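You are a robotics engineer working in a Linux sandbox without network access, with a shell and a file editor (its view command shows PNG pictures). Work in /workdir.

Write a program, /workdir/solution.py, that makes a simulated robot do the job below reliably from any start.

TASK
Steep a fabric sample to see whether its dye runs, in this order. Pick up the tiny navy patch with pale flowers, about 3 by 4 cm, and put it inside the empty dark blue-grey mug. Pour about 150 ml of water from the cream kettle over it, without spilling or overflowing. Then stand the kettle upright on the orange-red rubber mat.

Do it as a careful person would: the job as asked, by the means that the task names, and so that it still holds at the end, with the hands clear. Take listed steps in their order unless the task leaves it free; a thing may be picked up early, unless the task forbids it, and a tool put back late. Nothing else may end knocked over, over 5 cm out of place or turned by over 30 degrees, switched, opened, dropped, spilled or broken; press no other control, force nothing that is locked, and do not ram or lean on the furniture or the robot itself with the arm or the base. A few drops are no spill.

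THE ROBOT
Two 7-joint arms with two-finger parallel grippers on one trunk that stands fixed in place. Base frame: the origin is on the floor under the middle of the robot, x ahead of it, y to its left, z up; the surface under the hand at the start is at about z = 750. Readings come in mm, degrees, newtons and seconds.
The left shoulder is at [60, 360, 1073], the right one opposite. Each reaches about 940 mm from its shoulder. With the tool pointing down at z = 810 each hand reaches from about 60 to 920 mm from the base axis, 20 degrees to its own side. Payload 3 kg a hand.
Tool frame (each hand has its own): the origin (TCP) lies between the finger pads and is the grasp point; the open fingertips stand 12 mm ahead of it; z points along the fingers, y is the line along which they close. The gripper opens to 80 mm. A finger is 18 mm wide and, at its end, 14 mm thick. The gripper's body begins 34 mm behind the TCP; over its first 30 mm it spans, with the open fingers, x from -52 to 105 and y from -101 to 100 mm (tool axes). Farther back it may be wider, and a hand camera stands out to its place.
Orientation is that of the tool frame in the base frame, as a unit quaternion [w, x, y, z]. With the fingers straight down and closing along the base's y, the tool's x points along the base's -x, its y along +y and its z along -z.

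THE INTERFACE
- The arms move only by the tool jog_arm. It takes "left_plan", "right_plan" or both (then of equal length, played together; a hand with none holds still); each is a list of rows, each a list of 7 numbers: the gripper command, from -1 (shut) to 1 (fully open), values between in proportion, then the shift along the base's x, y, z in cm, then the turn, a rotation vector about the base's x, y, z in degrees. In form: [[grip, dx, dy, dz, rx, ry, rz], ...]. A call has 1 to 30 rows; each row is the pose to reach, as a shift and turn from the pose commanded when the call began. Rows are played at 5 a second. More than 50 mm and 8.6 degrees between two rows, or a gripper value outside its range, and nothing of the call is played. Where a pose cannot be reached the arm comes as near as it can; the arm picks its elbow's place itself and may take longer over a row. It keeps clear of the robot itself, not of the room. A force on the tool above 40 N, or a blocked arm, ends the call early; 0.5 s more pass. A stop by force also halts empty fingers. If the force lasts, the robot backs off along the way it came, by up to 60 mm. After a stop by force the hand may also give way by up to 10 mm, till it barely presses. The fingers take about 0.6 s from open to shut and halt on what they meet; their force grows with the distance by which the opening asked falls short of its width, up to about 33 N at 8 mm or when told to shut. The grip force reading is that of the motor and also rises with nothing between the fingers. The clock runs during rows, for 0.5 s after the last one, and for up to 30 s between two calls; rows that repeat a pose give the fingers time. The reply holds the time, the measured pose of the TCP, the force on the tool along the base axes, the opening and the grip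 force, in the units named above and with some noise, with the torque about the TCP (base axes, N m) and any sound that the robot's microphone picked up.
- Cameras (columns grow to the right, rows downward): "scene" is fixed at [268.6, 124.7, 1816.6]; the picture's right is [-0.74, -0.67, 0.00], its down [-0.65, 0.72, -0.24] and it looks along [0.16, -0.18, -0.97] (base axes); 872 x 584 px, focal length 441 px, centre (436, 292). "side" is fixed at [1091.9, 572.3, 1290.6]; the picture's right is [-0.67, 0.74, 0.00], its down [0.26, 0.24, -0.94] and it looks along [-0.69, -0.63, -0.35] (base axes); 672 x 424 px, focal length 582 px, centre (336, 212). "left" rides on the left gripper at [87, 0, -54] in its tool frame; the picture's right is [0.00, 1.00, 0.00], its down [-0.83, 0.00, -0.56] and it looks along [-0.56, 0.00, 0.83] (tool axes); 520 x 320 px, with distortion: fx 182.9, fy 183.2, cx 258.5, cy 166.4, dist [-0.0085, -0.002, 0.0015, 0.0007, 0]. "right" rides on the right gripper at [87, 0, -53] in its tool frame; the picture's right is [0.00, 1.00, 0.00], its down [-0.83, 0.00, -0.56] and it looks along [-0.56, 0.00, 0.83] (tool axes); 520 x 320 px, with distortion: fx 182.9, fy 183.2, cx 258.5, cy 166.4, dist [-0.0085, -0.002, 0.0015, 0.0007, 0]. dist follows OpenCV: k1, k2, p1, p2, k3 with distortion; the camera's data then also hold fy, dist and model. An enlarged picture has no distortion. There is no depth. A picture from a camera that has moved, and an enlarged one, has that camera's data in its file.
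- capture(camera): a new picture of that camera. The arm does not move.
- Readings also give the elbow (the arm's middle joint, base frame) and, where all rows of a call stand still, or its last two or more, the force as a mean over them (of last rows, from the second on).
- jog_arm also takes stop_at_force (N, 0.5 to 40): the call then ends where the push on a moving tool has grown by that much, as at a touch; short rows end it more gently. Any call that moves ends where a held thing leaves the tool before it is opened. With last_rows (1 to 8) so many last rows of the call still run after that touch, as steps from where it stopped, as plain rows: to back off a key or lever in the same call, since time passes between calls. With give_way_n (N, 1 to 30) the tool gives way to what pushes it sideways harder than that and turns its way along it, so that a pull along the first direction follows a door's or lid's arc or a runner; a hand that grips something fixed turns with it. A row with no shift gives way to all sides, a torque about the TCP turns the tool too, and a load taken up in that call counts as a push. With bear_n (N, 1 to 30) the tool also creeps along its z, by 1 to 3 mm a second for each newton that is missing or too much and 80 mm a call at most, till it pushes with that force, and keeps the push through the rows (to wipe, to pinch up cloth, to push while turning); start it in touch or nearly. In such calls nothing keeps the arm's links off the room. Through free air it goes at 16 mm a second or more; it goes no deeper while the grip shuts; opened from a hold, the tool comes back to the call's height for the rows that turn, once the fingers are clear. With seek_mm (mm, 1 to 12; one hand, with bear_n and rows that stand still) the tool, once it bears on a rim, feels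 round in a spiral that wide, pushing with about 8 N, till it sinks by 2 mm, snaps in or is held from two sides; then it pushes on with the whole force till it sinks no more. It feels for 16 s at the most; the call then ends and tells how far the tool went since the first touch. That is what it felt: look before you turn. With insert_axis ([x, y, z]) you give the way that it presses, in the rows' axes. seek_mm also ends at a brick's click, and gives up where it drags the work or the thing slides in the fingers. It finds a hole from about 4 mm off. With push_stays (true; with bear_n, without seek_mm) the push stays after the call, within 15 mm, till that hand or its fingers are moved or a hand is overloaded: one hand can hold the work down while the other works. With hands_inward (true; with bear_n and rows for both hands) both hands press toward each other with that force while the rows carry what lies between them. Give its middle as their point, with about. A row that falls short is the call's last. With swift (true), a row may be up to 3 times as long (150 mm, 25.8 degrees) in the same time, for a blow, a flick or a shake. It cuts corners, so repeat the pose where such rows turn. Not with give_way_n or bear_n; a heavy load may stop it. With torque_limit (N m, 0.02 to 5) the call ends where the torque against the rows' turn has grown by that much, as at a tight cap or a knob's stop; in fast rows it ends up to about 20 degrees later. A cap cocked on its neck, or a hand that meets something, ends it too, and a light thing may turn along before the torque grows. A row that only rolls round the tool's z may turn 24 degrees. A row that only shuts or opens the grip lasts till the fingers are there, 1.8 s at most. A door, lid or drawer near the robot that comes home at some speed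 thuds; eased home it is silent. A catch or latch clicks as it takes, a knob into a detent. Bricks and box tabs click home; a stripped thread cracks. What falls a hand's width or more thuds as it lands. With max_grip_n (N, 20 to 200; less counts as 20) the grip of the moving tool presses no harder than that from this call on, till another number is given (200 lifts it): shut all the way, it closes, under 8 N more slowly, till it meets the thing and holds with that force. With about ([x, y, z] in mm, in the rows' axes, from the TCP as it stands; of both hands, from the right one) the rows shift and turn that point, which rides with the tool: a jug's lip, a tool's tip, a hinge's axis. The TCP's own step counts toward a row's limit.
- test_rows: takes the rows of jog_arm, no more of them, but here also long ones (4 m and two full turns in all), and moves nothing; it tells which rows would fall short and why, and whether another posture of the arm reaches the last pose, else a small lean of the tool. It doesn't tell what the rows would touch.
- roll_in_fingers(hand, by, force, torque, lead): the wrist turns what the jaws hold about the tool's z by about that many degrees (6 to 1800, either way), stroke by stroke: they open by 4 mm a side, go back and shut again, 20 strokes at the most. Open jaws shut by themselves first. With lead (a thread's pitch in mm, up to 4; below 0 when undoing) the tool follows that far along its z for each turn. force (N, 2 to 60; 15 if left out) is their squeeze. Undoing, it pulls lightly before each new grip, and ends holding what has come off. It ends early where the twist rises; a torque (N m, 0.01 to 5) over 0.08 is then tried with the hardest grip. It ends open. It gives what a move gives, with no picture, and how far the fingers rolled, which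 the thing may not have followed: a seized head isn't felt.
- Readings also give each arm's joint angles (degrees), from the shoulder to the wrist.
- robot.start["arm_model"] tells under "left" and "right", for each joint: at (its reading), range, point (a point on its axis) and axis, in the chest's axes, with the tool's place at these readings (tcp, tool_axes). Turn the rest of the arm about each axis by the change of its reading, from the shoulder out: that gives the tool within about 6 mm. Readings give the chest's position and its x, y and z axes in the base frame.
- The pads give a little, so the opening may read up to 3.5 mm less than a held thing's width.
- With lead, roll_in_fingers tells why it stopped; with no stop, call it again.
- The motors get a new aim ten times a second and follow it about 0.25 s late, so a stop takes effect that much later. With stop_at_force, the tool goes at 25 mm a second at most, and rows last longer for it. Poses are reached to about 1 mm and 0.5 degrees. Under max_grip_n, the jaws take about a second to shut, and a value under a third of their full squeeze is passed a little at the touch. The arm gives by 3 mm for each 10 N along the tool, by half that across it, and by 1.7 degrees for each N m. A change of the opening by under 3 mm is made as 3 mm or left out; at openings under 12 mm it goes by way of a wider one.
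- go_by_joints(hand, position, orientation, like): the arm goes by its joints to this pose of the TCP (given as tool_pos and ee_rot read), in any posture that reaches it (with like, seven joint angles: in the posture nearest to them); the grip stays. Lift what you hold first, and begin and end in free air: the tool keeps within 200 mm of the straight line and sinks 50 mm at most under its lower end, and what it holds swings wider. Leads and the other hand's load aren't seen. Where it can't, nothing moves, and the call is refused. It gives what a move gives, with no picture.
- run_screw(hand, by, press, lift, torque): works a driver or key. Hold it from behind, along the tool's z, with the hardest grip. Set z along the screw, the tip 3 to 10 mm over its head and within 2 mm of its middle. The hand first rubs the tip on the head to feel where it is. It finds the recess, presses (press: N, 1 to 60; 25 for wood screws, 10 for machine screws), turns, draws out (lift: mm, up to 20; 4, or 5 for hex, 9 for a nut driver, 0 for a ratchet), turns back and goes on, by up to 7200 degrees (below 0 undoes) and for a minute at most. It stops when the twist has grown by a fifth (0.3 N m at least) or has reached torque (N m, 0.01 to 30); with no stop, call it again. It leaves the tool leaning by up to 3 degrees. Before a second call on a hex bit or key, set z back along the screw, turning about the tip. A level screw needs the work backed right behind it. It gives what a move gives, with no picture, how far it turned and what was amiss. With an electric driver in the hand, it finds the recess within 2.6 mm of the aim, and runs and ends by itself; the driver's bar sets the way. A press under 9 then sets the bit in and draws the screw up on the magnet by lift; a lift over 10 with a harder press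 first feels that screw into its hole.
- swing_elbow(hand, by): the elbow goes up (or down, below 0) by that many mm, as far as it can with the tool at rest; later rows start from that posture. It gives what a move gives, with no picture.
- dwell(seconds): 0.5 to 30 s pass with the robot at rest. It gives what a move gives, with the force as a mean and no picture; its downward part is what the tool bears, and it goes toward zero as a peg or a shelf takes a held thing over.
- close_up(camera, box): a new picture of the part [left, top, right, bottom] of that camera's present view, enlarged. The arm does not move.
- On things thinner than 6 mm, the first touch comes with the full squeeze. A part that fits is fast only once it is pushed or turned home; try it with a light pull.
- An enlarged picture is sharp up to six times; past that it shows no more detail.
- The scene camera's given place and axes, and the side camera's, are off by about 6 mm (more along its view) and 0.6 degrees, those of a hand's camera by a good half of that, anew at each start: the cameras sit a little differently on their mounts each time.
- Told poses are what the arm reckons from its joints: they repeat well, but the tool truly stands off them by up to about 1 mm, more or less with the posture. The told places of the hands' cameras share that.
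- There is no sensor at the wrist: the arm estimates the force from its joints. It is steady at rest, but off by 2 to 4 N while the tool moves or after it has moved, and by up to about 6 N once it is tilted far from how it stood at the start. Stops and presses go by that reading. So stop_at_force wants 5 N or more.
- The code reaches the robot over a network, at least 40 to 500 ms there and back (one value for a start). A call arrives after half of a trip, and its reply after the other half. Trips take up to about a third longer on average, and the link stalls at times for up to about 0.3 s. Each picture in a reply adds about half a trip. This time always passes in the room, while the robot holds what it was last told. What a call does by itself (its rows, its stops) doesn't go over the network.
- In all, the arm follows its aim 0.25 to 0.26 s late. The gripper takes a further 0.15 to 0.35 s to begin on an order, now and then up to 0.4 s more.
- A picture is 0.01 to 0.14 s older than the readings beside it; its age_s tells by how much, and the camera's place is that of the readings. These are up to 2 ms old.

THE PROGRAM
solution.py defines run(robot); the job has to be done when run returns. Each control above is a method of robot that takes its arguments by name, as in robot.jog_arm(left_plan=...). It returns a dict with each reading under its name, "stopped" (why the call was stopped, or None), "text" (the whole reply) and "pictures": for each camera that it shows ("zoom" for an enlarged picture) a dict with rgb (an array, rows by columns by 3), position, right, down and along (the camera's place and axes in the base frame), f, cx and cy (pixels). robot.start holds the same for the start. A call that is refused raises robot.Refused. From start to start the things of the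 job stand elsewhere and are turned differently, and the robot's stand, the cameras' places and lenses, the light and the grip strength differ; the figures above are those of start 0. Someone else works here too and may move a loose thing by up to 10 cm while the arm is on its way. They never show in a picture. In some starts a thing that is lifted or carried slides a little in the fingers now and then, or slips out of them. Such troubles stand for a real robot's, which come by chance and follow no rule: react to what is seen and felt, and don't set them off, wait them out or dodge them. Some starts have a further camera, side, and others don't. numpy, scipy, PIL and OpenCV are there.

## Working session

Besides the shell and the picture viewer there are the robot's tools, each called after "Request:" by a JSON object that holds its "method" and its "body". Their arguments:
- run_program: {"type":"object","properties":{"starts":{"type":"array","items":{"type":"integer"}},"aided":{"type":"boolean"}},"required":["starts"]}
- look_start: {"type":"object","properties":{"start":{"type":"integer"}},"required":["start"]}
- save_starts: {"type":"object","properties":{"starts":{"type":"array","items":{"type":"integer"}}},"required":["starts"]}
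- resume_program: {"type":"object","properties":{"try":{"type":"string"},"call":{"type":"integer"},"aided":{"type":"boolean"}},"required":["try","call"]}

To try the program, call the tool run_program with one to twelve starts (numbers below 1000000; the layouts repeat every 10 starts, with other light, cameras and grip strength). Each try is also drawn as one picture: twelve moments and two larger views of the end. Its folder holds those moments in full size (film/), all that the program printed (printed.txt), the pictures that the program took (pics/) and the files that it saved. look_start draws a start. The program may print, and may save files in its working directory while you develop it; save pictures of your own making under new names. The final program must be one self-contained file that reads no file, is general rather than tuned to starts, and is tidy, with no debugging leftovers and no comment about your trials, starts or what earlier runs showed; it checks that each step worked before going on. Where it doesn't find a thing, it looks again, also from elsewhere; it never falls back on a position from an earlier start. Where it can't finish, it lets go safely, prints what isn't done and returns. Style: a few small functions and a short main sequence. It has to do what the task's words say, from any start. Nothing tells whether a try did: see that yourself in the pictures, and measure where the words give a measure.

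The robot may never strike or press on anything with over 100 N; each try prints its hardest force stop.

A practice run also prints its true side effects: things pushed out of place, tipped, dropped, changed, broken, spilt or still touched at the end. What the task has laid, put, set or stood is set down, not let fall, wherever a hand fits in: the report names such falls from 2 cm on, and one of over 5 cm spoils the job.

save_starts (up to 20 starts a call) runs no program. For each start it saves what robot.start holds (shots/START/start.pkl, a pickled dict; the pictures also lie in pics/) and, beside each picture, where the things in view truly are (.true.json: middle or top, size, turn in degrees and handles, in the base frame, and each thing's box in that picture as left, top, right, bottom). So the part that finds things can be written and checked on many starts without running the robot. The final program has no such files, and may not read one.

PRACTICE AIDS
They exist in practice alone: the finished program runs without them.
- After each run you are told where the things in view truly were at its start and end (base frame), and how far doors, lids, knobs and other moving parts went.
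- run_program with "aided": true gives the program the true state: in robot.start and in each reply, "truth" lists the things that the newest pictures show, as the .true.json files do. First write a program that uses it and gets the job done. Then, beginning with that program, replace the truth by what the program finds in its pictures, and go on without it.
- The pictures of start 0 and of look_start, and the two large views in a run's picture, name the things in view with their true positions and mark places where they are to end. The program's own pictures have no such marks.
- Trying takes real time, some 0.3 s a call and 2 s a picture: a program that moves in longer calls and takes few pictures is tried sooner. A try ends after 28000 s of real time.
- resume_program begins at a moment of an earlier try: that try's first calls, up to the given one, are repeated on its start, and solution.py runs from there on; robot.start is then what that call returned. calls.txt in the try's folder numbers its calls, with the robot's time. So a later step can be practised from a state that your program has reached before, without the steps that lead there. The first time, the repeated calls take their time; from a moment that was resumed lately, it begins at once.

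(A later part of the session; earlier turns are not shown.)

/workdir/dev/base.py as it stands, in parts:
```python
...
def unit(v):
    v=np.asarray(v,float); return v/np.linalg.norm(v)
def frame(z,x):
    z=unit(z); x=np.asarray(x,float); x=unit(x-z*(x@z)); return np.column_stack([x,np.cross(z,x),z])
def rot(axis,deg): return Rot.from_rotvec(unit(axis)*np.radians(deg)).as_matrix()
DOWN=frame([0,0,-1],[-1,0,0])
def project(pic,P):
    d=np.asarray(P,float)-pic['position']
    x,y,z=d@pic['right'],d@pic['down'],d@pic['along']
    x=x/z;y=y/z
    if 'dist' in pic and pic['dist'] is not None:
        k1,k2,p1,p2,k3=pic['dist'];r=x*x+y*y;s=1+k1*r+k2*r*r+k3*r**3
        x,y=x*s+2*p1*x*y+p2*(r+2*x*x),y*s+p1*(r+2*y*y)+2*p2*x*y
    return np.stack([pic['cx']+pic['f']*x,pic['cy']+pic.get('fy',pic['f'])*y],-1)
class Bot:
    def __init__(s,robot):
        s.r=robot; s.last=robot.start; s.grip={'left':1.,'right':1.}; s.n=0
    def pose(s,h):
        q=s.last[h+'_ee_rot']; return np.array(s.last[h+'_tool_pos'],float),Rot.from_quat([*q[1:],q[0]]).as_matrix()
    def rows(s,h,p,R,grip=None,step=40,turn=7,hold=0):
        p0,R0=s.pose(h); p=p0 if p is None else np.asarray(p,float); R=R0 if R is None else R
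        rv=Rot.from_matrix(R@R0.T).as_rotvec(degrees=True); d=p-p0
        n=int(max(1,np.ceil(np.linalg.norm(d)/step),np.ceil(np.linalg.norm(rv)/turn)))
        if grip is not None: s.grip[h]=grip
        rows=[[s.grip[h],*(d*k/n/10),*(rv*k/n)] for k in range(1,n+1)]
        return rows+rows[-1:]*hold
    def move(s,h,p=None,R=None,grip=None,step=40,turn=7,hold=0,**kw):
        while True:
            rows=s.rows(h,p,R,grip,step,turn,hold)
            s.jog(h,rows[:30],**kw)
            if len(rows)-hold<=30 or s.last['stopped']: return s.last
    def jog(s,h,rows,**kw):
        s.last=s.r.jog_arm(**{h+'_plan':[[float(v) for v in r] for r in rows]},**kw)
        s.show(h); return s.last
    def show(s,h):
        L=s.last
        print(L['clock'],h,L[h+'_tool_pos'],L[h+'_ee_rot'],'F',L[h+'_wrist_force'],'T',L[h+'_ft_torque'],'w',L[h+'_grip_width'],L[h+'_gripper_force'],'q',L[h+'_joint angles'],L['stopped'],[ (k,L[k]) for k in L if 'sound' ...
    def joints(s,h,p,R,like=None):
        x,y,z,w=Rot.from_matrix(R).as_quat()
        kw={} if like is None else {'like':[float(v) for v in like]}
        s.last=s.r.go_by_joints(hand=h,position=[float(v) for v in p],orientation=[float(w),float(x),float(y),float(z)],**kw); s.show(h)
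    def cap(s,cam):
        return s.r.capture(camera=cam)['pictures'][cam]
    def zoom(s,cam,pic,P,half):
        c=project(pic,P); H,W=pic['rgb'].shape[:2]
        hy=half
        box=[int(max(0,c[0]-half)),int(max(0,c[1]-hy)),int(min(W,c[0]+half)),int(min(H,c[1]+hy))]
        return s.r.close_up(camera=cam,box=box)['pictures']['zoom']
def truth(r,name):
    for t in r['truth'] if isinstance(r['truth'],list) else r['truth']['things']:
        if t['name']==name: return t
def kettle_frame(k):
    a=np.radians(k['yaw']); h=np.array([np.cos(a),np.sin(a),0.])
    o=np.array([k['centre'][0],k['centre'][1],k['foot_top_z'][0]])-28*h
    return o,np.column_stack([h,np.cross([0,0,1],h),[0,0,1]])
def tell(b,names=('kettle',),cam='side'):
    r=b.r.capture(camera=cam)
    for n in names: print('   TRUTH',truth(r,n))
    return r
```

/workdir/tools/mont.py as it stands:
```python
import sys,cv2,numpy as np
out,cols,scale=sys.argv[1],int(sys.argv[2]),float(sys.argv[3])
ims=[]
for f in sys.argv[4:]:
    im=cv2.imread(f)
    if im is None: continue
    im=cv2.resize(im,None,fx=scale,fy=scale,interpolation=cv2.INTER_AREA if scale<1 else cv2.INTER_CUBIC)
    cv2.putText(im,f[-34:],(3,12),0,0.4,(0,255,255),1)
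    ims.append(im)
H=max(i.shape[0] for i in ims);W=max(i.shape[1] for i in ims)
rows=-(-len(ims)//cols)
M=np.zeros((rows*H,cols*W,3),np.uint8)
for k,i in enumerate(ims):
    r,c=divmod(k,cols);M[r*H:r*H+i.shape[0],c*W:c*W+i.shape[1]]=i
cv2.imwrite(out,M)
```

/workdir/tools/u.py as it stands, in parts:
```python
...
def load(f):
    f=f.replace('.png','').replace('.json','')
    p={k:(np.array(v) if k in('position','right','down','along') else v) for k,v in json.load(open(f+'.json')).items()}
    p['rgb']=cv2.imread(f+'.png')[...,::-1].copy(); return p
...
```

View /workdir/view/a.png

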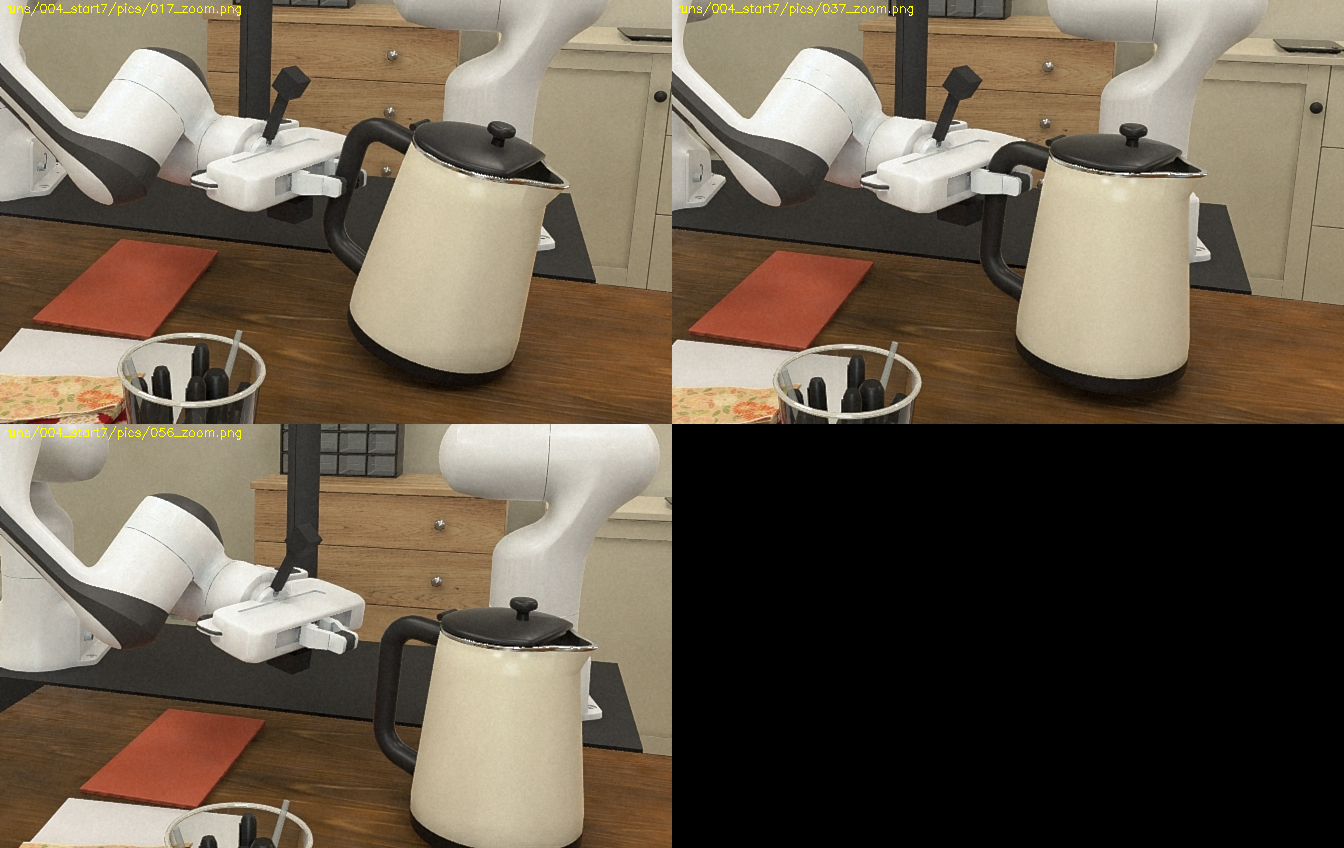

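```bash
cd /workdir; cat > dev/kin.py <<'E'
class Chain:
    def __init__(s,start,h):
        m=start['arm_model'][h]; c=np.array(start['chest position'])
        s.q0=np.array(m['at']); s.lim=np.array(m['range']); s.pt=np.array(m['point'])+c
        s.ax=np.array([unit(a) for a in m['axis']]); s.tcp=np.array(m['tcp'])+c
        s.R0=Rot.from_matrix(np.array(m['tool_axes']).T).as_matrix()
    def fk(s,q):
        Rs=Rot.from_rotvec(s.ax*np.radians(q-s.q0)[:,None]).as_matrix()
        R=np.eye(3);t=np.zeros(3);P=[];A=[]
        for Ri,p,a in zip(Rs,s.pt,s.ax):
            P.append(R@p+t);A.append(R@a)
            t=t+R@(p-Ri@p);R=R@Ri
        return R@s.tcp+t,R@s.R0,np.array(P),np.array(A)
    def ik(s,p,R,q,iters=60,pull=0.0):
        q=np.array(q,float); mid=s.lim.mean(1); half=np.ptp(s.lim,axis=1)/2
        for i in range(iters):
            pp,RR,P,A=s.fk(q)
            e=np.r_[(p-pp)/300,Rot.from_matrix(R@RR.T).as_rotvec()]
            if np.linalg.norm(e)<1e-3 and (pull==0 or i>=iters//2): break
            J=np.vstack([np.cross(A,pp-P).T/300,A.T])
            Jp=J.T@np.linalg.inv(J@J.T+1e-3*np.eye(6))
            dq=Jp@e
            if pull and i<iters//2: dq+=(np.eye(7)-Jp@J)@(-pull*((q-mid)/half)**7)
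            dq*=min(1,0.3/np.abs(dq).max())
            q=np.clip(q+np.degrees(dq),s.lim[:,0],s.lim[:,1])
        return q,np.linalg.norm(e)<5e-3
    def margin(s,q): return np.minimum(q-s.lim[:,0],s.lim[:,1]-q).min()
E
cat > /tmp/a.py <<'E'
import sys; sys.path.insert(0,'tools')
from u import *
exec(open('dev/kin.py').read())
S=pickle.load(open('shots/0/start.pkl','rb'))
rng=np.random.default_rng(0)
def kf(psi,tilt=0):
    return rot([0,0,1],psi)@rot([0,1,0],-tilt)
G=frame([-1,0,0],[0,0,1]); g=np.array([104,0,152.])
def best(C,p,R,n=14):
    out=[]
    for k in range(n):
        q=rng.uniform(C.lim[:,0]*.7,C.lim[:,1]*.7); q[0]*=.4; q[1]=rng.uniform(-20,70)
        q,ok=C.ik(p,R,q,80,0.3)
        if ok:
            P=C.fk(q)[2]
            if P[3,2]>950 and P[4,2]>860: out.append((C.margin(q),q,P))
    out.sort(key=lambda t:-t[0]); return out
np.set_printoptions(suppress=True,precision=0,linewidth=200)
for h in ['right','left']:
    C=Chain(S,h)
    for name,o,tilt in [('grasp',[400,250,750],0),('mat',[370,-60,756],0),('mug30',None,30),('mug80',None,80)]:
        print(h,name)
        for psi in range(-180,180,30):
            K=kf(psi,tilt)
            oo=np.array(o,float) if o is not None else np.array([787,-143,880 if tilt>50 else 960])-K@[-82,0,196]
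            r=best(C,oo+K@g,K@G)
            if r: print('   ',psi,'margin %.0f'%r[0][0],r[0][1],'elbow',r[0][2][3],'wrist',r[0][2][4])
E
time python3 /tmp/a.py
```

```text
right grasp
    -180 margin 55 [ 76.  44.  13. 103. -99.  95. -35.] elbow [ 109.  -86. 1243.] wrist [ 89. 200. 974.]
    -150 margin 44 [ 120.   37.  -41.  128. -119.   59.   -7.] elbow [ -12. -124. 1287.] wrist [136.  86. 989.]
    -120 margin 8 [-22.  76.  68. 137. 156.  58. -60.] elbow [ 381. -404. 1117.] wrist [311. -58. 945.]
    -90 margin 42 [-18.  57.  63. 126. 113.  39.  -6.] elbow [ 355. -380. 1212.] wrist [409. -61. 990.]
    -60 margin 56 [ 42.  43.  -8. 105.  98.  91.  34.] elbow [ 272. -186. 1250.] wrist [513. -44. 975.]
    -30 margin 26 [ 32.  73.   5.  50.  71. 110.  55.] elbow [ 333. -181. 1089.] wrist [633.  32. 952.]
    150 margin 22 [ 88.  77.  -2.  43. -74. 113. -58.] elbow [  74.  -34. 1065.] wrist [ 93. 341. 949.]
right mat
    -180 margin 15 [ 30.  24.  57. 159. -98. 109.  -9.] elbow [ 172. -215. 1344.] wrist [ 59. -74. 995.]
    -150 margin 2 [   6.  -77.  115.  172. -113.   23.   44.] elbow [-262. -319. 1110.] wrist [  70. -162.  971.]
    -120 margin 4 [  78.  -87. -117.  170.  114.   11.  -49.] elbow [  66. -686. 1051.] wrist [ 272. -363.  966.]
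    -90 margin 16 [-38.  16.  34. 158.  84.  82.  10.] elbow [ 211. -418. 1357.] wrist [ 355. -371.  995.]
    -60 margin 44 [ 18.  29. -16. 130.  68. 106.  17.] elbow [ 277. -313. 1312.] wrist [ 503. -342.  992.]
    -30 margin 55 [ 20.  44. -11. 100.  51. 121.  23.] elbow [ 325. -277. 1244.] wrist [ 622. -245.  989.]
    0 margin 38 [ 19.  61.   5.  66.  32. 136.  29.] elbow [ 356. -248. 1152.] wrist [ 681. -103.  985.]
    90 margin 39 [ 71.  60.  -7.  69. -32. 134. -30.] elbow [ 174.  -66. 1159.] wrist [326. 251. 984.]
    120 margin 54 [ 58.  45.  23. 101. -57. 125. -19.] elbow [ 181. -108. 1241.] wrist [190. 195. 991.]
    150 margin 44 [ 35.  42.  53. 130. -81. 126. -12.] elbow [ 227. -162. 1272.] wrist [ 92.  80. 994.]
right mug30
    -180 margin 41 [   3.    2.   19.  132. -123.   23.  -44.] elbow [ 150. -329. 1385.] wrist [ 456. -204. 1173.]
    -150 margin 36 [-80. -32.  89. 137. 128.  42.  65.] elbow [ 112. -179. 1340.] wrist [ 450. -246. 1151.]
    -120 margin 56 [ 35.  19. -43. 118.  90.  62.  56.] elbow [ 222. -316. 1353.] wrist [ 555. -399. 1161.]
    -90 margin 55 [-15.  44.   6.  72.  55.  84.  64.] elbow [ 331. -423. 1243.] wrist [ 708. -486. 1152.]
    120 margin 48 [ 32.  51.  22.  62. -72.  98. -61.] elbow [ 293. -178. 1212.] wrist [ 549.  114. 1155.]
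    150 margin 59 [ -4.  24.  49. 115. -90.  70. -56.] elbow [ 241. -311. 1340.] wrist [ 458.  -38. 1161.]
right mug80
    -180 margin 65 [ -30.   34.   61.   94.  -39.   63. -139.] elbow [ 279. -403. 1311.] wrist [ 610. -200. 1248.]
    -150 margin 38 [ -44.   61.   89.   93.  -65.   78. -163.] elbow [ 317. -496. 1222.] wrist [ 632. -263. 1245.]
    -120 margin 20 [-117.  -65.   90.   83.   75.   91.   99.] elbow [ 265. -143. 1205.] wrist [ 649. -209. 1257.]
    -90 margin 41 [ 44.  54. -66.  65.  58.  89.  78.] elbow [ 310. -220. 1230.] wrist [ 701. -237. 1262.]
    120 margin 60 [ 30.  38.  -8.  66.  -5.  75. -95.] elbow [ 292. -240. 1270.] wrist [ 652.  -84. 1258.]
    150 margin 73 [  22.   26.    2.   86.  -10.   62. -123.] elbow [ 257. -279. 1321.] wrist [ 613. -128. 1251.]
left grasp
    -150 margin 10 [142.  26. -60. 164. -63.  71. -12.] elbow [ -32.  195. 1339.] wrist [122. 110. 988.]
    -120 margin 40 [  3.  52.  63. 134. -73. 137.   1.] elbow [ 330.  274. 1236.] wrist [246. -20. 990.]
    -90 margin 60 [ 42.  38.  13. 111. -44. 119. -15.] elbow [ 242.  174. 1271.] wrist [377. -61. 987.]
    -60 margin 45 [ 25.  52.  19.  86. -33. 134.  -8.] elbow [ 318.  211. 1206.] wrist [544. -26. 989.]
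    -30 margin 39 [ 32.  59. -10.  70.  -6. 140. -13.] elbow [ 334.  209. 1165.] wrist [659.  77. 988.]
    0 margin 41 [  3.  58.   7.  73.  11. 138.  14.] elbow [ 370.  332. 1172.] wrist [711. 271. 987.]
    30 margin 51 [ -2.  48.  -6.  92.  31. 128.  16.] elbow [ 349.  377. 1225.] wrist [657. 426. 987.]
    60 margin 57 [-24.  35.   4. 117.  42. 110.  20.] elbow [ 289.  456. 1285.] wrist [529. 534. 985.]
    90 margin 35 [ 34.  50. -64. 139.  76. 135.  -0.] elbow [ 323.  274. 1247.] wrist [401. 561. 990.]
    120 margin 8 [ 43.  47. -72. 166.  97. 134.   2.] elbow [ 295.  247. 1270.] wrist [242. 518. 990.]
    150 margin 2 [  20.  -97. -141.  168.  135.  -18.  -96.] elbow [-209.  513.  970.] wrist [175. 481. 893.]
left mat
    -180 margin 33 [-32. -41. 123. 141. -72.  61. -22.] elbow [-107.  174. 1283.] wrist [ 59. -27. 990.]
    -150 margin 60 [ 89.  39.  -1. 109. -65. 104. -29.] elbow [  66.   96. 1265.] wrist [  79. -178.  985.]
    -120 margin 33 [ 65.  66.  27.  64. -70. 139. -33.] elbow [ 160.   56. 1136.] wrist [ 173. -305.  982.]
    0 margin 10 [ 19.  89.  43.  26.  22. 139.  61.] elbow [ 341.  204. 1016.] wrist [680.  18. 950.]
    30 margin 51 [ 23.  48.  -1.  92.  59. 114.  33.] elbow [ 328.  250. 1224.] wrist [615. 137. 982.]
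    60 margin 47 [ 48.  34. -32. 127.  88. 110.  22.] elbow [ 251.  216. 1295.] wrist [498. 225. 990.]
    90 margin 22 [-58.  55.  72. 152.  90.  39.   3.] elbow [ 272.  549. 1234.] wrist [366. 251. 996.]
    120 margin 6 [ -21.  -75.  121.  168. -145.   72.   68.] elbow [-209.  179. 1113.] wrist [144. 169. 941.]
    150 margin 14 [ -23.  -36.  113.  160. -118.   59.   11.] elbow [-102.  207. 1312.] wrist [ 92.  81. 994.]
left mug30
    -180 margin 71 [ 31.  28.  20. 101. -93.  47. -66.] elbow [ 231.  224. 1315.] wrist [ 443.  -63. 1150.]
    -150 margin 33 [ 60.  64.  -5.  39. -57.  81. -80.] elbow [ 227.   87. 1138.] wrist [ 436. -245. 1131.]
    90 margin 49 [ 31.  48. -28.  71.  85.  77.  70.] elbow [ 324.  248. 1230.] wrist [ 704.  204. 1145.]
    120 margin 48 [ 79.  41. -64. 109. 116.  55.  71.] elbow [ 178.  146. 1289.] wrist [ 541.  117. 1143.]
    150 margin 31 [ -33.   57.   78.  115. -133.   38.  -91.] elbow [ 334.  443. 1231.] wrist [ 517.  115. 1117.]
left mug80
    120 margin 9 [  18.   69.   61.   25.  -52.   88. -200.] elbow [ 333.  197. 1149.] wrist [ 664.    9. 1245.]
    150 margin 40 [  18.   56.   40.   46.  -35.   77. -164.] elbow [ 326.  220. 1200.] wrist [ 630.  -25. 1245.]
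real	1m17.052s
user	0m55.198s
sys	0m4.112s
```

```bash
cd /workdir; python3 - <<'E'
s=open('dev/base.py').read()
i=s.index('class Bot'); j=s.index('def truth')
s=s[:i]+'''class Bot:
    def __init__(s,robot):
        s.r=robot; s.last=robot.start
        s.grip={h:(1. if s.last[h+'_grip_width']>70 else -1.) for h in('left','right')}
        s.cmd={h:s.pose(h) for h in('left','right')}
    def pose(s,h):
        q=s.last[h+'_ee_rot']; return np.array(s.last[h+'_tool_pos'],float),Rot.from_quat([*q[1:],q[0]]).as_matrix()
    def move(s,h,p=None,R=None,**kw):
        return s.path(h,[(s.cmd[h][0] if p is None else np.asarray(p,float),s.cmd[h][1] if R is None else R)],**kw)
    def path(s,h,poses,grip=None,step=40,turn=7,hold=0,**kw):
        if grip is not None: s.grip[h]=grip
        p0,R0=s.cmd[h]; dense=[]
        for p,R in poses:
            rv=Rot.from_matrix(R@R0.T).as_rotvec(degrees=True); d=p-p0
            n=int(max(1,np.ceil(np.linalg.norm(d)/step-1e-6),np.ceil(np.linalg.norm(rv)/turn-1e-6)))
            dense+=[(p0+d*k/n,Rot.from_rotvec(rv*k/n,degrees=True).as_matrix()@R0) for k in range(1,n+1)]
            p0,R0=p,R
        dense+=dense[-1:]*hold
        for i in range(0,len(dense),24):
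            part=dense[i:i+24]; p0,R0=s.cmd[h]
            rows=[[s.grip[h],*((p-p0)/10),*Rot.from_matrix(R@R0.T).as_rotvec(degrees=True)] for p,R in part]
            s.last=s.r.jog_arm(**{h+'_plan':[[float(v) for v in r] for r in rows]},**kw)
            s.show(h)
            p,R=s.pose(h); ok=not s.last['stopped'] and np.linalg.norm(p-part[-1][0])<7 and Rot.from_matrix(R@part[-1][1].T).magnitude()<0.06
            s.cmd[h]=part[-1] if ok else (p,R)
            if not ok: print('   SHORT',np.round(p-part[-1][0],1)); return False
        return True
    def dwell(s,h,t):
        s.last=s.r.dwell(seconds=t); s.show(h)
    def show(s,h):
        L=s.last
        extra=[l for l in L['text'].split('\\n') if not l.startswith(('left_','right_','clock','chest','left joints','right joints'))]
        print(L['clock'],h[0],L[h+'_tool_pos'],'F',L[h+'_wrist_force'],'T',L[h+'_ft_torque'],'w',L[h+'_grip_width'],L[h+'_gripper_force'],'q',[round(v) for v in L[h+'_joint angles']],*extra)
    def joints(s,h,p,R,like=None):
        x,y,z,w=Rot.from_matrix(R).as_quat()
        kw={} if like is None else {'like':[float(v) for v in like]}
        s.last=s.r.go_by_joints(hand=h,position=[float(v) for v in p],orientation=[float(w),float(x),float(y),float(z)],**kw); s.show(h)
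        s.cmd[h]=(np.asarray(p,float),R)
    def cap(s,cam):
        s.shot=s.r.capture(camera=cam); return s.shot['pictures'][cam]
    def zoom(s,cam,pic,P,half):
        c=project(pic,P); H,W=pic['rgb'].shape[:2]
        box=[int(max(0,c[0]-half)),int(max(0,c[1]-half)),int(min(W,c[0]+half)),int(min(H,c[1]+half))]
        s.shot=s.r.close_up(camera=cam,box=box); return s.shot['pictures']['zoom']
    def campic(s,h):
        p,R=s.pose(h)
        return dict(position=p+R@CAM_P,right=R@CAM_R[:,0],down=R@CAM_R[:,1],along=R@CAM_R[:,2],f=183,cx=258.5,cy=166.4,rgb=np.zeros((320,520,3)))
CAM_P=np.array([87,0,-53.5]); CAM_R=frame([-.563,0,.826],[0,1,0])
def cam_pose(eye,target,up):
    z=unit(np.asarray(target,float)-eye); Rc=frame(z,np.cross(z,up)); R=Rc@CAM_R.T
    return np.asarray(eye,float)-R@CAM_P,R
def kf(psi,tilt=0): return rot([0,0,1],psi)@rot([0,1,0],-tilt)
'''+s[j:]
open('dev/base.py','w').write(s)
E
cat > dev/e4.py <<'E'
def run(robot):
    b=Bot(robot); S=robot.start
    k=truth(S,'kettle'); o,K=kettle_frame(k); psi=k['yaw']
    m=truth(S,'grey mug'); a=np.radians(m['yaw']); mug=np.array(m['centre'])-17*np.array([np.cos(a),np.sin(a),0]); mug[2]=852
    pa=np.array(truth(S,'navy floral patch')['centre'])
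    h='right'
    b.move('left',[450,450,1200])
    b.move(h,pa+[0,0,30],DOWN,grip=0.2)
    b.move(h,[pa[0],pa[1],757],step=4,stop_at_force=5)
    b.move(h,grip=-1,hold=5)
    b.move(h,pa+[0,0,160],step=25)
    p=b.cap(h); print(truth(b.shot,'navy floral patch')); b.zoom(h,p,b.pose(h)[0],50)
    b.move(h,mug+[0,0,50])
    b.move(h,mug+[0,0,-30],step=15,stop_at_force=6)
    p=b.cap(h); print(truth(b.shot,'navy floral patch')); 
    b.move(h,grip=-0.65,hold=5)
    b.move(h,mug+[0,0,60],step=15)
    b.move(h,*cam_pose(mug+[-30,0,170],mug+[0,0,-60],[-1,0,0]))
    p=b.cap(h); print(truth(b.shot,'navy floral patch')); b.zoom(h,p,mug,50)
    G=frame([-1,0,0],[0,0,1]); g=np.array([102,0,146.])
    b.move(h,[560,-150,1100],DOWN,grip=1)
    b.joints(h,o+K@(g+[90,0,80]),K@G,like=[-18,57,63,126,113,39,-6])
    b.move(h,o+K@(g+[70,0,0]))
    b.move(h,o+K@g,step=15,stop_at_force=10)
    b.move(h,grip=-1,hold=5)
    b.dwell(h,1)
    b.move(h,o+K@(g+[0,0,30]),step=5)
    b.dwell(h,2); tell(b); b.cap(h)
    g=np.array([100,0,151.]); tip=np.array([-82,0,196.])
    def hand(sp,psi,tilt):
        K=kf(psi,tilt); return sp+K@(g-tip),K@G
    b.move(h,o+K@(g+[0,0,170]),step=20)
    b.move('left',*cam_pose(mug+[-110,110,230],mug+[0,0,-30],[0,0,1]))
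    P=-105; back=kf(P)[:,0]
    b.move(h,*hand(mug+back*30+[0,0,200],P,0),step=20,turn=4)
    for t in [15,30,40,45,50,54,58,61,64,67,70,73,76]:
        hz=np.interp(t,[0,30,50,60],[200,110,50,30])
        b.move(h,*hand(mug+back*20+[0,0,hz],P,t),step=10,turn=1.5)
        b.dwell(h,1.5)
        if t>=40:
            b.zoom('left',b.campic('left'),mug,45)
            print(t,truth(b.shot,'kettle'),truth(b.shot,'grey mug'))
            b.cap(h)
    for t in [60,50,30,0]:
        hz=np.interp(t,[0,30,50,60],[200,110,50,30])
        b.move(h,*hand(mug+back*20+[0,0,hz],P,t),step=15,turn=3)
    tell(b)
    b.zoom('left',b.campic('left'),mug,45)
    mat=np.array(truth(S,'iron rest')['top']); K=kf(-50)
    b.move(h,mat+K@(g+[0,0,170]),K@G,step=25,turn=4)
    b.move(h,mat+K@(g+[0,0,15]),step=20)
    b.move(h,mat+K@(g+[0,0,-6]),step=3)
    b.move(h,grip=1,hold=5)
    b.move(h,mat+K@(g+[80,0,-6]),step=20)
E
cat dev/base.py dev/e4.py > solution.py
```

```text
(no output)
```

Request:
{"method": "run_program", "body": {"starts": [1], "aided": true}}

```text
start 1: the program ran to its end; ended at 131 s after 87 calls; force stops 1, the hardest at 43 N; side effects: mug far tipped; mug far was pushed out of place; picture: runs/005_start1/film.png
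truly, at the start (base frame, mm): navy floral patch middle [520.0, -280.0, 753.0], its own corners [[530.0, -299.0, 752.0], [510.0, -298.0, 751.0], [507.0, -283.0, 754.0], [527.0, -298.0, 753.0]], 63% lying open; grey mug middle [787.0, -193.0, 801.0], turned -80.0 degrees; kettle middle [420.0, 192.0, 848.0], turned -105.0 degrees; iron rest top [370.0, -110.0, 756.0], turned -90.0 degrees; kettle lid middle [428.0, 219.0, 949.0], turned to -0.0 degrees (shut 0.0, open 82.0); glue brush middle [764.0, 92.0, 828.0], turned -148.0 degrees; black pen middle [756.0, 84.0, 821.0], turned -146.0 degrees; thick grey marker middle [772.0, 99.0, 818.0], turned -146.0 degrees; white fabric pen middle [783.0, 114.0, 818.0], turned -146.0 degrees; glue brush middle [794.0, 69.0, 828.0], turned -146.0 degrees; pen cup middle [783.0, 86.0, 820.0], turned -160.0 degrees; grey marker middle [788.0, 91.0, 819.0], turned -146.0 degrees; black pen middle [767.0, 65.0, 814.0], turned -146.0 degrees; white fineliner middle [794.0, 109.0, 813.0], turned -147.0 degrees; grey brush pen middle [789.0, 60.0, 816.0], turned -146.0 degrees; black pen middle [809.0, 94.0, 815.0], turned -146.0 degrees
truly, at the end (base frame, mm): navy floral patch middle [786.0, -156.0, 768.0], its own corners [[786.0, -167.0, 782.0], [772.0, -163.0, 769.0], [780.0, -145.0, 760.0], [787.0, -152.0, 782.0]], 38% lying open; grey mug middle [775.0, -189.0, 778.0], turned -30.0 degrees; kettle middle [385.0, -135.0, 854.0], turned -48.0 degrees; iron rest top [370.0, -110.0, 756.0], turned -90.0 degrees; kettle lid middle [367.0, -114.0, 954.0], turned to -0.0 degrees (shut 0.0, open 82.0); kettle switch middle [330.0, -218.0, 778.0], turned to 0.0 degrees (shut 0.0, open 14.0); silicone iron rest middle [370.0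, -110.0, 753.0], turned -90.0 degrees; blue mountain fabric middle [697.0, -277.0, 755.0], its own corners [[766.0, -351.0, 751.0], [661.0, -379.0, 751.0], [631.0, -204.0, 761.0], [768.0, -343.0, 760.0]], 28% lying open; orange floral fabric middle [645.0, -80.0, 765.0], its own corners [[710.0, -144.0, 761.0], [633.0, -158.0, 763.0], [605.0, -74.0, 764.0], [709.0, -143.0, 763.0]], 57% lying open; sheet of paper middle [644.0, -65.0, 750.0], its own corners [[775.0, 49.0, 750.0], [488.0, 11.0, 750.0], [513.0, -179.0, 750.0], [800.0, -141.0, 750.0]], 100% lying open; red floral fabric middle [683.0, -84.0, 761.0], its own corners [[746.0, -152.0, 762.0], [652.0, -174.0, 759.0], [616.0, -11.0, 766.0], [746.0, -147.0, 764.0]], 56% lying open; crimson fabric middle [685.0, -80.0, 755.0], its own corners [[610.0, 4.0, 751.0], [641.0, -172.0, 751.0], [645.0, -178.0, 758.0], [614.0, -2.0, 759.0]], 30% lying open; glue brush middle [764.0, 92.0, 828.0], turned -148.0 degrees; black pen middle [756.0, 84.0, 821.0], turned -146.0 degrees; thick grey marker middle [772.0, 99.0, 818.0], turned -146.0 degrees; white fabric pen middle [783.0, 114.0, 818.0], turned -146.0 degrees
truly, parts that move: kettle lid turns from 0 (shut) to 82 (open) degrees: -0 at the start, -0 to -0 on the way, -0 at the end; kettle switch turns from 0 (shut) to 14 (open) degrees: 0 at the start, 0 to 0 on the way, 0 at the end
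8.0], 'size': [219.0, 156.0, 196.0], 'yaw': -97.0, 'tilt': 66, 'foot_top_z': [814.0, 1101.0], 'handles': [[743.0, -327.0, 1049.0]]} {'name': 'grey mug', 'centre': [759.0, -231.0, 779.0], 'size': [114.0, 80.0, 101.0], 'yaw': -38.0, 'tilt': 80, 'foot_top_z': [708.0, 849.0]}
106.5 r [756.1, -280.4, 1047.9] F [-1.3, -0.1, -14.3] T [0.51, -0.61, -0.08] w 0.0 24.6 q [-24, 30, 35, 88, -4, 62, 112] stops so far: 1, the hardest at 43 N
108.6 r [756.0, -280.6, 1047.9] F [0.3, -0.3, -14.0] T [0.47, -0.3, 0.04] w 0.0 24.9 q [-24, 30, 35, 88, -4, 62, 112] stops so far: 1, the hardest at 43 N
76 {'name': 'kettle', 'centre': [745.0, -299.0, 963.0], 'size': [219.0, 156.0, 196.0], 'yaw': -96.0, 'tilt': 69, 'foot_top_z': [822.0, 1104.0], 'handles': [[745.0, -319.0, 1056.0]]} {'name': 'grey mug', 'centre': [759.0, -231.0, 779.0], 'size': [114.0, 80.0, 101.0], 'yaw': -38.0, 'tilt': 80, 'foot_top_z': [708.0, 849.0]}
111.0 r [745.3, -321.3, 1017.6] F [0.8, 3.0, -14.5] T [-0.16, -0.26, -0.05] w 0.0 24.7 q [-39, 31, 43, 98, 10, 52, 98] stops so far: 1, the hardest at 43 N
112.5 r [739.3, -342.2, 1012.9] F [0.8, 2.3, -14.3] T [-0.46, -0.3, 0.01] w 0.0 25.1 q [-47, 33, 48, 100, 20, 51, 87] stops so far: 1, the hardest at 43 N
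114.5 r [732.0, -368.9, 1012.8] F [-1.5, 1.1, -8.0] T [-0.59, -0.14, -0.15] w 0.0 23.9 q [-59, 41, 56, 102, 33, 53, 73] stops so far: 1, the hardest at 43 N
117.2 r [731.3, -372.8, 1005.9] F [-1.8, -0.3, -7.0] T [-1.31, -0.01, -0.13] w 0.0 24.6 q [-66, 58, 62, 100, 46, 61, 58] stops so far: 1, the hardest at 43 N
   TRUTH {'name': 'kettle', 'centre': [745.0, -304.0, 953.0], 'size': [219.0, 156.0, 196.0], 'yaw': -102.0, 'tilt': 2, 'foot_top_z': [852.0, 1054.0], 'handles': [[725.0, -395.0, 971.0]]}
121.2 r [434.1, -187.0, 1077.5] F [-0.6, 0.8, -13.0] T [-0.9, -0.98, -0.07] w 0.0 24.1 q [-76, 44, 82, 129, 34, 90, 58] stops so far: 1, the hardest at 43 N
123.6 r [433.8, -186.1, 922.3] F [-0.6, 1.7, -12.5] T [-0.91, -0.93, 0.07] w 0.0 24.6 q [-61, 56, 61, 126, 23, 82, 48] stops so far: 1, the hardest at 43 N
125.8 r [434.2, -187.3, 904.5] F [-1.4, -0.1, 2.3] T [-0.97, -1.01, 0.08] w 0.0 24.0 q [-59, 58, 58, 125, 22, 82, 48] stops so far: 1, the hardest at 43 N
129.9 r [434.0, -187.8, 903.8] F [-1.9, 1.3, -0.1] T [-0.12, -0.18, 0.05] w 79.7 0.0 q [-59, 58, 58, 125, 22, 82, 47] stops so far: 1, the hardest at 43 N
131.3 r [484.8, -247.9, 901.1] F [-1.1, 3.3, -0.9] T [-0.07, -0.13, 0.12] w 79.7 0.0 q [-58, 61, 55, 113, 18, 92, 50] stops so far: 1, the hardest at 43 N
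```

```bash
cd /workdir; cut -c1-300 runs/005_start1/printed.txt | head -46
```

```text
3.0 l [449.3, 450.5, 1199.8] F [-1.4, -0.4, -1.6] T [0.1, -0.43, -0.11] w 79.9 0.1 q [0, -30, -10, 129, -5, 80, -8]
5.7 r [520.3, -279.5, 782.8] F [-1.1, 0.3, -1.2] T [-0.08, -0.24, 0.01] w 48.1 0.0 q [6, 22, 4, 142, -5, 16, 13]
7.8 r [519.5, -279.9, 762.5] F [-1.6, 1.7, 0.2] T [-0.18, -0.37, 0.16] w 48.1 0.0 q [6, 25, 3, 141, -5, 14, 14] stopped in row 7 (right hand): the force on the tool changed by as much as was asked; the commanded pose now lies on the row's line, as far along as the tool got
   SHORT [-0.5  0.1  5.5]
10.6 r [519.5, -279.9, 762.5] F [-2.0, 2.0, 0.6] T [-0.17, -0.39, 0.11] w 3.5 32.3 q [6, 25, 3, 141, -5, 14, 14]
12.6 r [519.7, -280.1, 912.9] F [-1.5, 0.5, -2.1] T [-0.15, -0.18, -0.22] w 3.5 31.7 q [4, 1, 6, 144, 0, 35, 10]
{'name': 'navy floral patch', 'centre': [521.0, -280.0, 910.0], 'corners': [[508.0, -282.0, 916.0], [533.0, -281.0, 914.0], [534.0, -279.0, 914.0], [508.0, -280.0, 903.0]], 'top_z': 921.0, 'own_corners': [[533.0, -281.0, 901.0], [513.0, -280.0, 901.0], [508.0, -282.0, 916.0], [528.0, -281.0, 903.0]]
15.2 r [784.6, -176.8, 901.7] F [-1.3, 0.7, -3.0] T [-0.16, -0.26, 0.03] w 3.5 32.0 q [10, 47, 6, 74, -5, 60, 16]
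19.0 r [784.5, -175.9, 821.9] F [-1.4, -1.4, 1.3] T [0.05, -0.25, 0.11] w 3.5 32.0 q [11, 54, 5, 73, -5, 53, 17]
{'name': 'navy floral patch', 'centre': [785.0, -176.0, 819.0], 'corners': [[772.0, -177.0, 825.0], [797.0, -177.0, 823.0], [798.0, -175.0, 823.0], [772.0, -175.0, 812.0]], 'top_z': 830.0, 'own_corners': [[797.0, -176.0, 810.0], [777.0, -176.0, 810.0], [772.0, -177.0, 825.0], [792.0, -177.0, 812.0]]
21.2 r [784.5, -176.0, 822.0] F [-1.3, -1.4, 1.1] T [0.02, -0.24, 0.11] w 13.5 0.0 q [11, 54, 5, 73, -5, 53, 17]
23.0 r [784.3, -176.5, 912.5] F [-0.7, 0.7, -2.2] T [-0.08, -0.12, -0.02] w 13.5 0.0 q [10, 46, 5, 74, -4, 61, 16]
24.3 r [794.8, -177.0, 921.7] F [-2.3, 1.9, -0.3] T [-0.16, -0.27, 0.12] w 13.5 0.0 q [11, 66, 6, 34, -2, 92, 14] right hand out of reach, approached as far as the arm can: row 3 (row 3: the arm is stretched; short by 9.0 mm and 7.0 degrees)
   SHORT [-12.7  -0.7 -13.3]
{'name': 'navy floral patch', 'centre': [795.0, -177.0, 919.0], 'corners': [[784.0, -182.0, 915.0], [807.0, -181.0, 922.0], [807.0, -172.0, 914.0], [781.0, -171.0, 915.0]], 'top_z': 931.0, 'own_corners': [[805.0, -182.0, 906.0], [785.0, -181.0, 909.0], [784.0, -180.0, 929.0], [801.0, -182.0, 911.0]]
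27.4 r [559.9, -149.3, 1100.9] F [-0.9, -0.4, -0.9] T [0.01, -0.15, -0.1] w 79.7 0.1 q [13, -2, 10, 116, 0, 66, 23]
31.3 r [377.5, 33.4, 976.1] F [-2.9, -0.7, -1.7] T [0.09, -0.2, -0.35] w 79.7 0.0 q [-49, 43, 83, 151, 134, 45, -15]
32.5 r [382.2, 53.1, 895.9] F [-3.2, 1.0, -2.4] T [0.18, -0.4, -0.29] w 79.7 0.1 q [-32, 51, 64, 144, 129, 51, -22]
36.0 r [400.8, 120.1, 896.0] F [-2.7, 0.6, -3.4] T [0.2, -0.47, -0.34] w 79.7 0.1 q [-20, 54, 62, 134, 135, 48, -23]
38.4 r [400.9, 120.6, 896.2] F [-1.6, 0.4, -3.0] T [0.26, -0.36, -0.12] w 0.0 24.4 q [-20, 54, 62, 134, 135, 48, -23]
40.0 r [400.9, 120.6, 896.2] F [-1.8, 0.5, -2.8] T [0.25, -0.36, -0.15] w 0.0 24.4 q [-20, 54, 62, 134, 135, 48, -23]
41.9 r [400.5, 120.3, 925.0] F [-1.4, 1.5, -14.5] T [-1.03, 0.01, -0.13] w 0.0 24.6 q [-24, 51, 66, 135, 138, 45, -22]
44.5 r [400.5, 120.0, 925.0] F [-1.7, 1.1, -14.6] T [-1.07, -0.11, -0.25] w 0.0 24.2 q [-24, 51, 66, 135, 138, 46, -22]
   TRUTH {'name': 'kettle', 'centre': [419.0, 188.0, 874.0], 'size': [219.0, 156.0, 196.0], 'yaw': -105.0, 'tilt': 1, 'foot_top_z': [774.0, 973.0], 'handles': [[395.0, 98.0, 890.0]]}
47.3 r [401.6, 121.9, 1070.1] F [-1.3, 1.0, -12.2] T [-1.29, 0.09, -0.33] w 0.0 24.4 q [-40, 40, 92, 136, 146, 33, -13]
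50.7 l [571.1, 194.4, 1092.3] F [-1.7, 1.4, 1.0] T [0.18, -0.36, -0.26] w 79.9 0.1 q [-8, -6, 15, 126, 46, 61, 41] stops so far: 1, the hardest at 43 N stopped in row 12 (right hand): the force on the tool passed its limit at 43 N (the readings are from after the stop); the commanded pose is now the
   SHORT [-111.4  269.2  111.7]
57.1 r [652.6, -275.2, 1016.3] F [-2.5, -0.4, -12.5] T [-1.31, 0.09, -0.25] w 0.0 24.6 q [-74, 52, 73, 122, 58, 48, 47] stops so far: 1, the hardest at 43 N
   SHORT [-2.6 -7.9 -5.2]
60.4 r [730.3, -377.4, 1011.2] F [-1.0, 1.5, -11.8] T [-1.15, -0.39, -0.15] w 0.0 24.7 q [-64, 50, 60, 101, 40, 57, 64] stops so far: 1, the hardest at 43 N
62.6 r [729.9, -377.0, 1010.5] F [-1.6, -0.5, -14.1] T [-0.93, -0.5, -0.07] w 0.0 25.4 q [-64, 50, 60, 101, 40, 57, 64] stops so far: 1, the hardest at 43 N
65.4 r [731.6, -369.2, 1014.6] F [-1.4, 1.5, -13.6] T [-0.53, -0.86, -0.26] w 0.0 25.0 q [-59, 41, 56, 102, 34, 54, 72] stops so far: 1, the hardest at 43 N
67.5 r [731.8, -369.7, 1014.5] F [-0.5, 1.9, -13.0] T [-0.67, -0.64, -0.07] w 0.0 24.2 q [-59, 41, 56, 102, 34, 54, 72] stops so far: 1, the hardest at 43 N
69.5 r [735.6, -358.7, 1014.8] F [-1.4, -0.1, -12.8] T [-0.44, -0.76, -0.26] w 0.0 25.0 q [-54, 36, 52, 101, 28, 52, 79] stops so far: 1, the hardest at 43 N
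71.6 r [735.1, -358.2, 1014.8] F [-1.4, 0.2, -13.1] T [-0.54, -0.64, -0.24] w 0.0 24.4 q [-54, 36, 52, 101, 29, 52, 79] stops so far: 1, the hardest at 43 N
40 {'name': 'kettle', 'centre': [714.0, -330.0, 934.0], 'size': [219.0, 156.0, 196.0], 'yaw': -83.0, 'tilt': 38, 'foot_top_z': [777.0, 1090.0], 'handles': [[726.0, -396.0, 1001.0]]} {'name': 'grey mug', 'centre': [759.0, -231.0, 779.0], 'size': [114.0, 80.0, 101.0], 'yaw': -38.0, 'tilt': 80, 'foot_t
73.4 r [737.2, -350.7, 1014.3] F [-1.6, 0.2, -13.5] T [-0.25, -0.64, -0.11] w 0.0 24.6 q [-50, 34, 50, 101, 25, 52, 83] stops so far: 1, the hardest at 43 N
75.5 r [737.3, -350.9, 1014.2] F [-0.8, 0.2, -12.7] T [-0.32, -0.52, -0.04] w 0.0 24.3 q [-50, 34, 50, 101, 25, 52, 83] stops so far: 1, the hardest at 43 N
45 {'name': 'kettle', 'centre': [720.0, -329.0, 931.0], 'size': [219.0, 156.0, 196.0], 'yaw': -85.0, 'tilt': 43, 'foot_top_z': [774.0, 1088.0], 'handles': [[728.0, -389.0, 1003.0]]} {'name': 'grey mug', 'centre': [759.0, -231.0, 779.0], 'size': [114.0, 80.0, 101.0], 'yaw': -38.0, 'tilt': 80, 'foot_t
77.3 r [739.5, -342.0, 1013.3] F [0.0, 0.7, -13.5] T [-0.26, -0.44, -0.04] w 0.0 25.1 q [-47, 32, 47, 101, 21, 51, 87] stops so far: 1, the hardest at 43 N
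79.5 r [739.5, -342.1, 1013.4] F [-0.6, 2.0, -13.6] T [-0.25, -0.45, -0.11] w 0.0 24.5 q [-47, 32, 47, 101, 21, 51, 87] stops so far: 1, the hardest at 43 N
50 {'name': 'kettle', 'centre': [731.0, -328.0, 927.0], 'size': [219.0, 156.0, 196.0], 'yaw': -93.0, 'tilt': 47, 'foot_top_z': [774.0, 1081.0], 'handles': [[730.0, -382.0, 1005.0]]} {'name': 'grey mug', 'centre': [759.0, -231.0, 779.0], 'size': [114.0, 80.0, 101.0], 'yaw': -38.0, 'tilt': 80, 'foot_t
81.2 r [741.8, -334.2, 1015.6] F [-0.4, 0.8, -14.7] T [-0.09, -0.59, -0.07] w 0.0 24.2 q [-44, 32, 46, 100, 18, 51, 90] stops so far: 1, the hardest at 43 N
83.3 r [741.8, -334.2, 1015.5] F [-0.2, 0.4, -14.8] T [-0.07, -0.57, -0.06] w 0.0 24.2 q [-44, 32, 46, 100, 18, 51, 90] stops so far: 1, the hardest at 43 N
54 {'name': 'kettle', 'centre': [732.0, -326.0, 929.0], 'size': [219.0, 156.0, 196.0], 'yaw': -92.0, 'tilt': 51, 'foot_top_z': [775.0, 1083.0], 'handles': [[732.0, -374.0, 1010.0]]} {'name': 'grey mug', 'centre': [759.0, -231.0, 779.0], 'size': [114.0, 80.0, 101.0], 'yaw': -38.0, 'tilt': 80, 'foot_t
84.9 r [743.8, -325.8, 1017.4] F [-1.2, 1.6, -15.6] T [0.08, -0.65, -0.21] w 0.0 24.6 q [-40, 31, 43, 98, 14, 52, 94] stops so far: 1, the hardest at 43 N
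```

View /workdir/runs/005_start1/film.png

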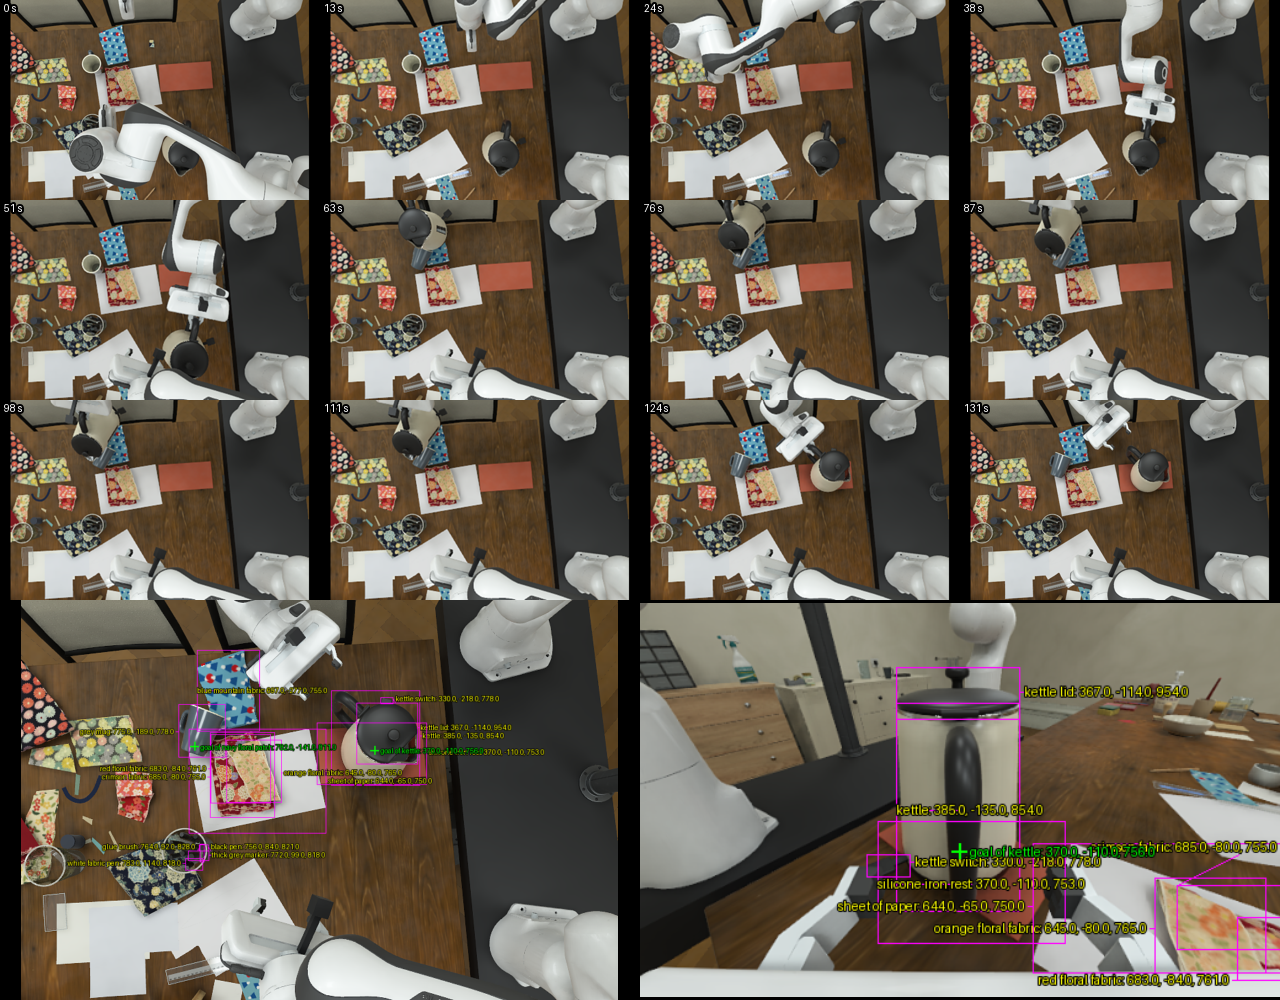

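```bash
cd /workdir; ls runs/005_start1/pics/*.png | xargs -n1 basename | tr '\n' ' '; cd runs/005_start1/pics; F=$(ls *_right.png *_zoom.png | sed -n '2,7p'); G=$(ls *_right.png | tail -n 7 | sed -n '1p;4p;7p'); python3 ../../../tools/mont.py /workdir/view/a.png 3 1 $F $G; grep -E "^(58|61|64|67|70|73) " ../printed.txt | cut -c1-200
```

```text
000_left.png 000_right.png 000_scene.png 000_side.png 008_right.png 009_zoom.png 013_right.png 018_right.png 019_zoom.png 031_side.png 032_right.png 046_zoom.png 047_right.png 051_zoom.png 052_right.png 055_zoom.png 056_right.png 060_zoom.png 061_right.png 065_zoom.png 066_right.png 069_zoom.png 070_right.png 074_zoom.png 075_right.png 079_zoom.png 080_right.png 083_zoom.png 084_right.png 088_zoom.png 089_right.png 092_zoom.png 093_right.png 100_side.png 101_zoom.png 58 {'name': 'kettle', 'centre': [735.0, -322.0, 930.0], 'size': [219.0, 156.0, 196.0], 'yaw': -94.0, 'tilt': 54, 'foot_top_z': [778.0, 1083.0], 'handles': [[734.0, -366.0, 1014.0]]} {'name': 'grey mug
61 {'name': 'kettle', 'centre': [739.0, -317.0, 932.0], 'size': [219.0, 156.0, 196.0], 'yaw': -98.0, 'tilt': 55, 'foot_top_z': [782.0, 1083.0], 'handles': [[735.0, -358.0, 1017.0]]} {'name': 'grey mug
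64 {'name': 'kettle', 'centre': [740.0, -314.0, 939.0], 'size': [219.0, 156.0, 196.0], 'yaw': -98.0, 'tilt': 58, 'foot_top_z': [790.0, 1088.0], 'handles': [[736.0, -351.0, 1026.0]]} {'name': 'grey mug
67 {'name': 'kettle', 'centre': [742.0, -310.0, 945.0], 'size': [219.0, 156.0, 196.0], 'yaw': -98.0, 'tilt': 60, 'foot_top_z': [798.0, 1093.0], 'handles': [[739.0, -344.0, 1034.0]]} {'name': 'grey mug
70 {'name': 'kettle', 'centre': [742.0, -307.0, 952.0], 'size': [219.0, 156.0, 196.0], 'yaw': -97.0, 'tilt': 64, 'foot_top_z': [806.0, 1097.0], 'handles': [[741.0, -336.0, 1042.0]]} {'name': 'grey mug
73 {'name': 'kettle', 'centre': [744.0, -303.0, 958.0], 'size': [219.0, 156.0, 196.0], 'yaw': -97.0, 'tilt': 66, 'foot_top_z': [814.0, 1101.0], 'handles': [[743.0, -327.0, 1049.0]]} {'name': 'grey mug
```

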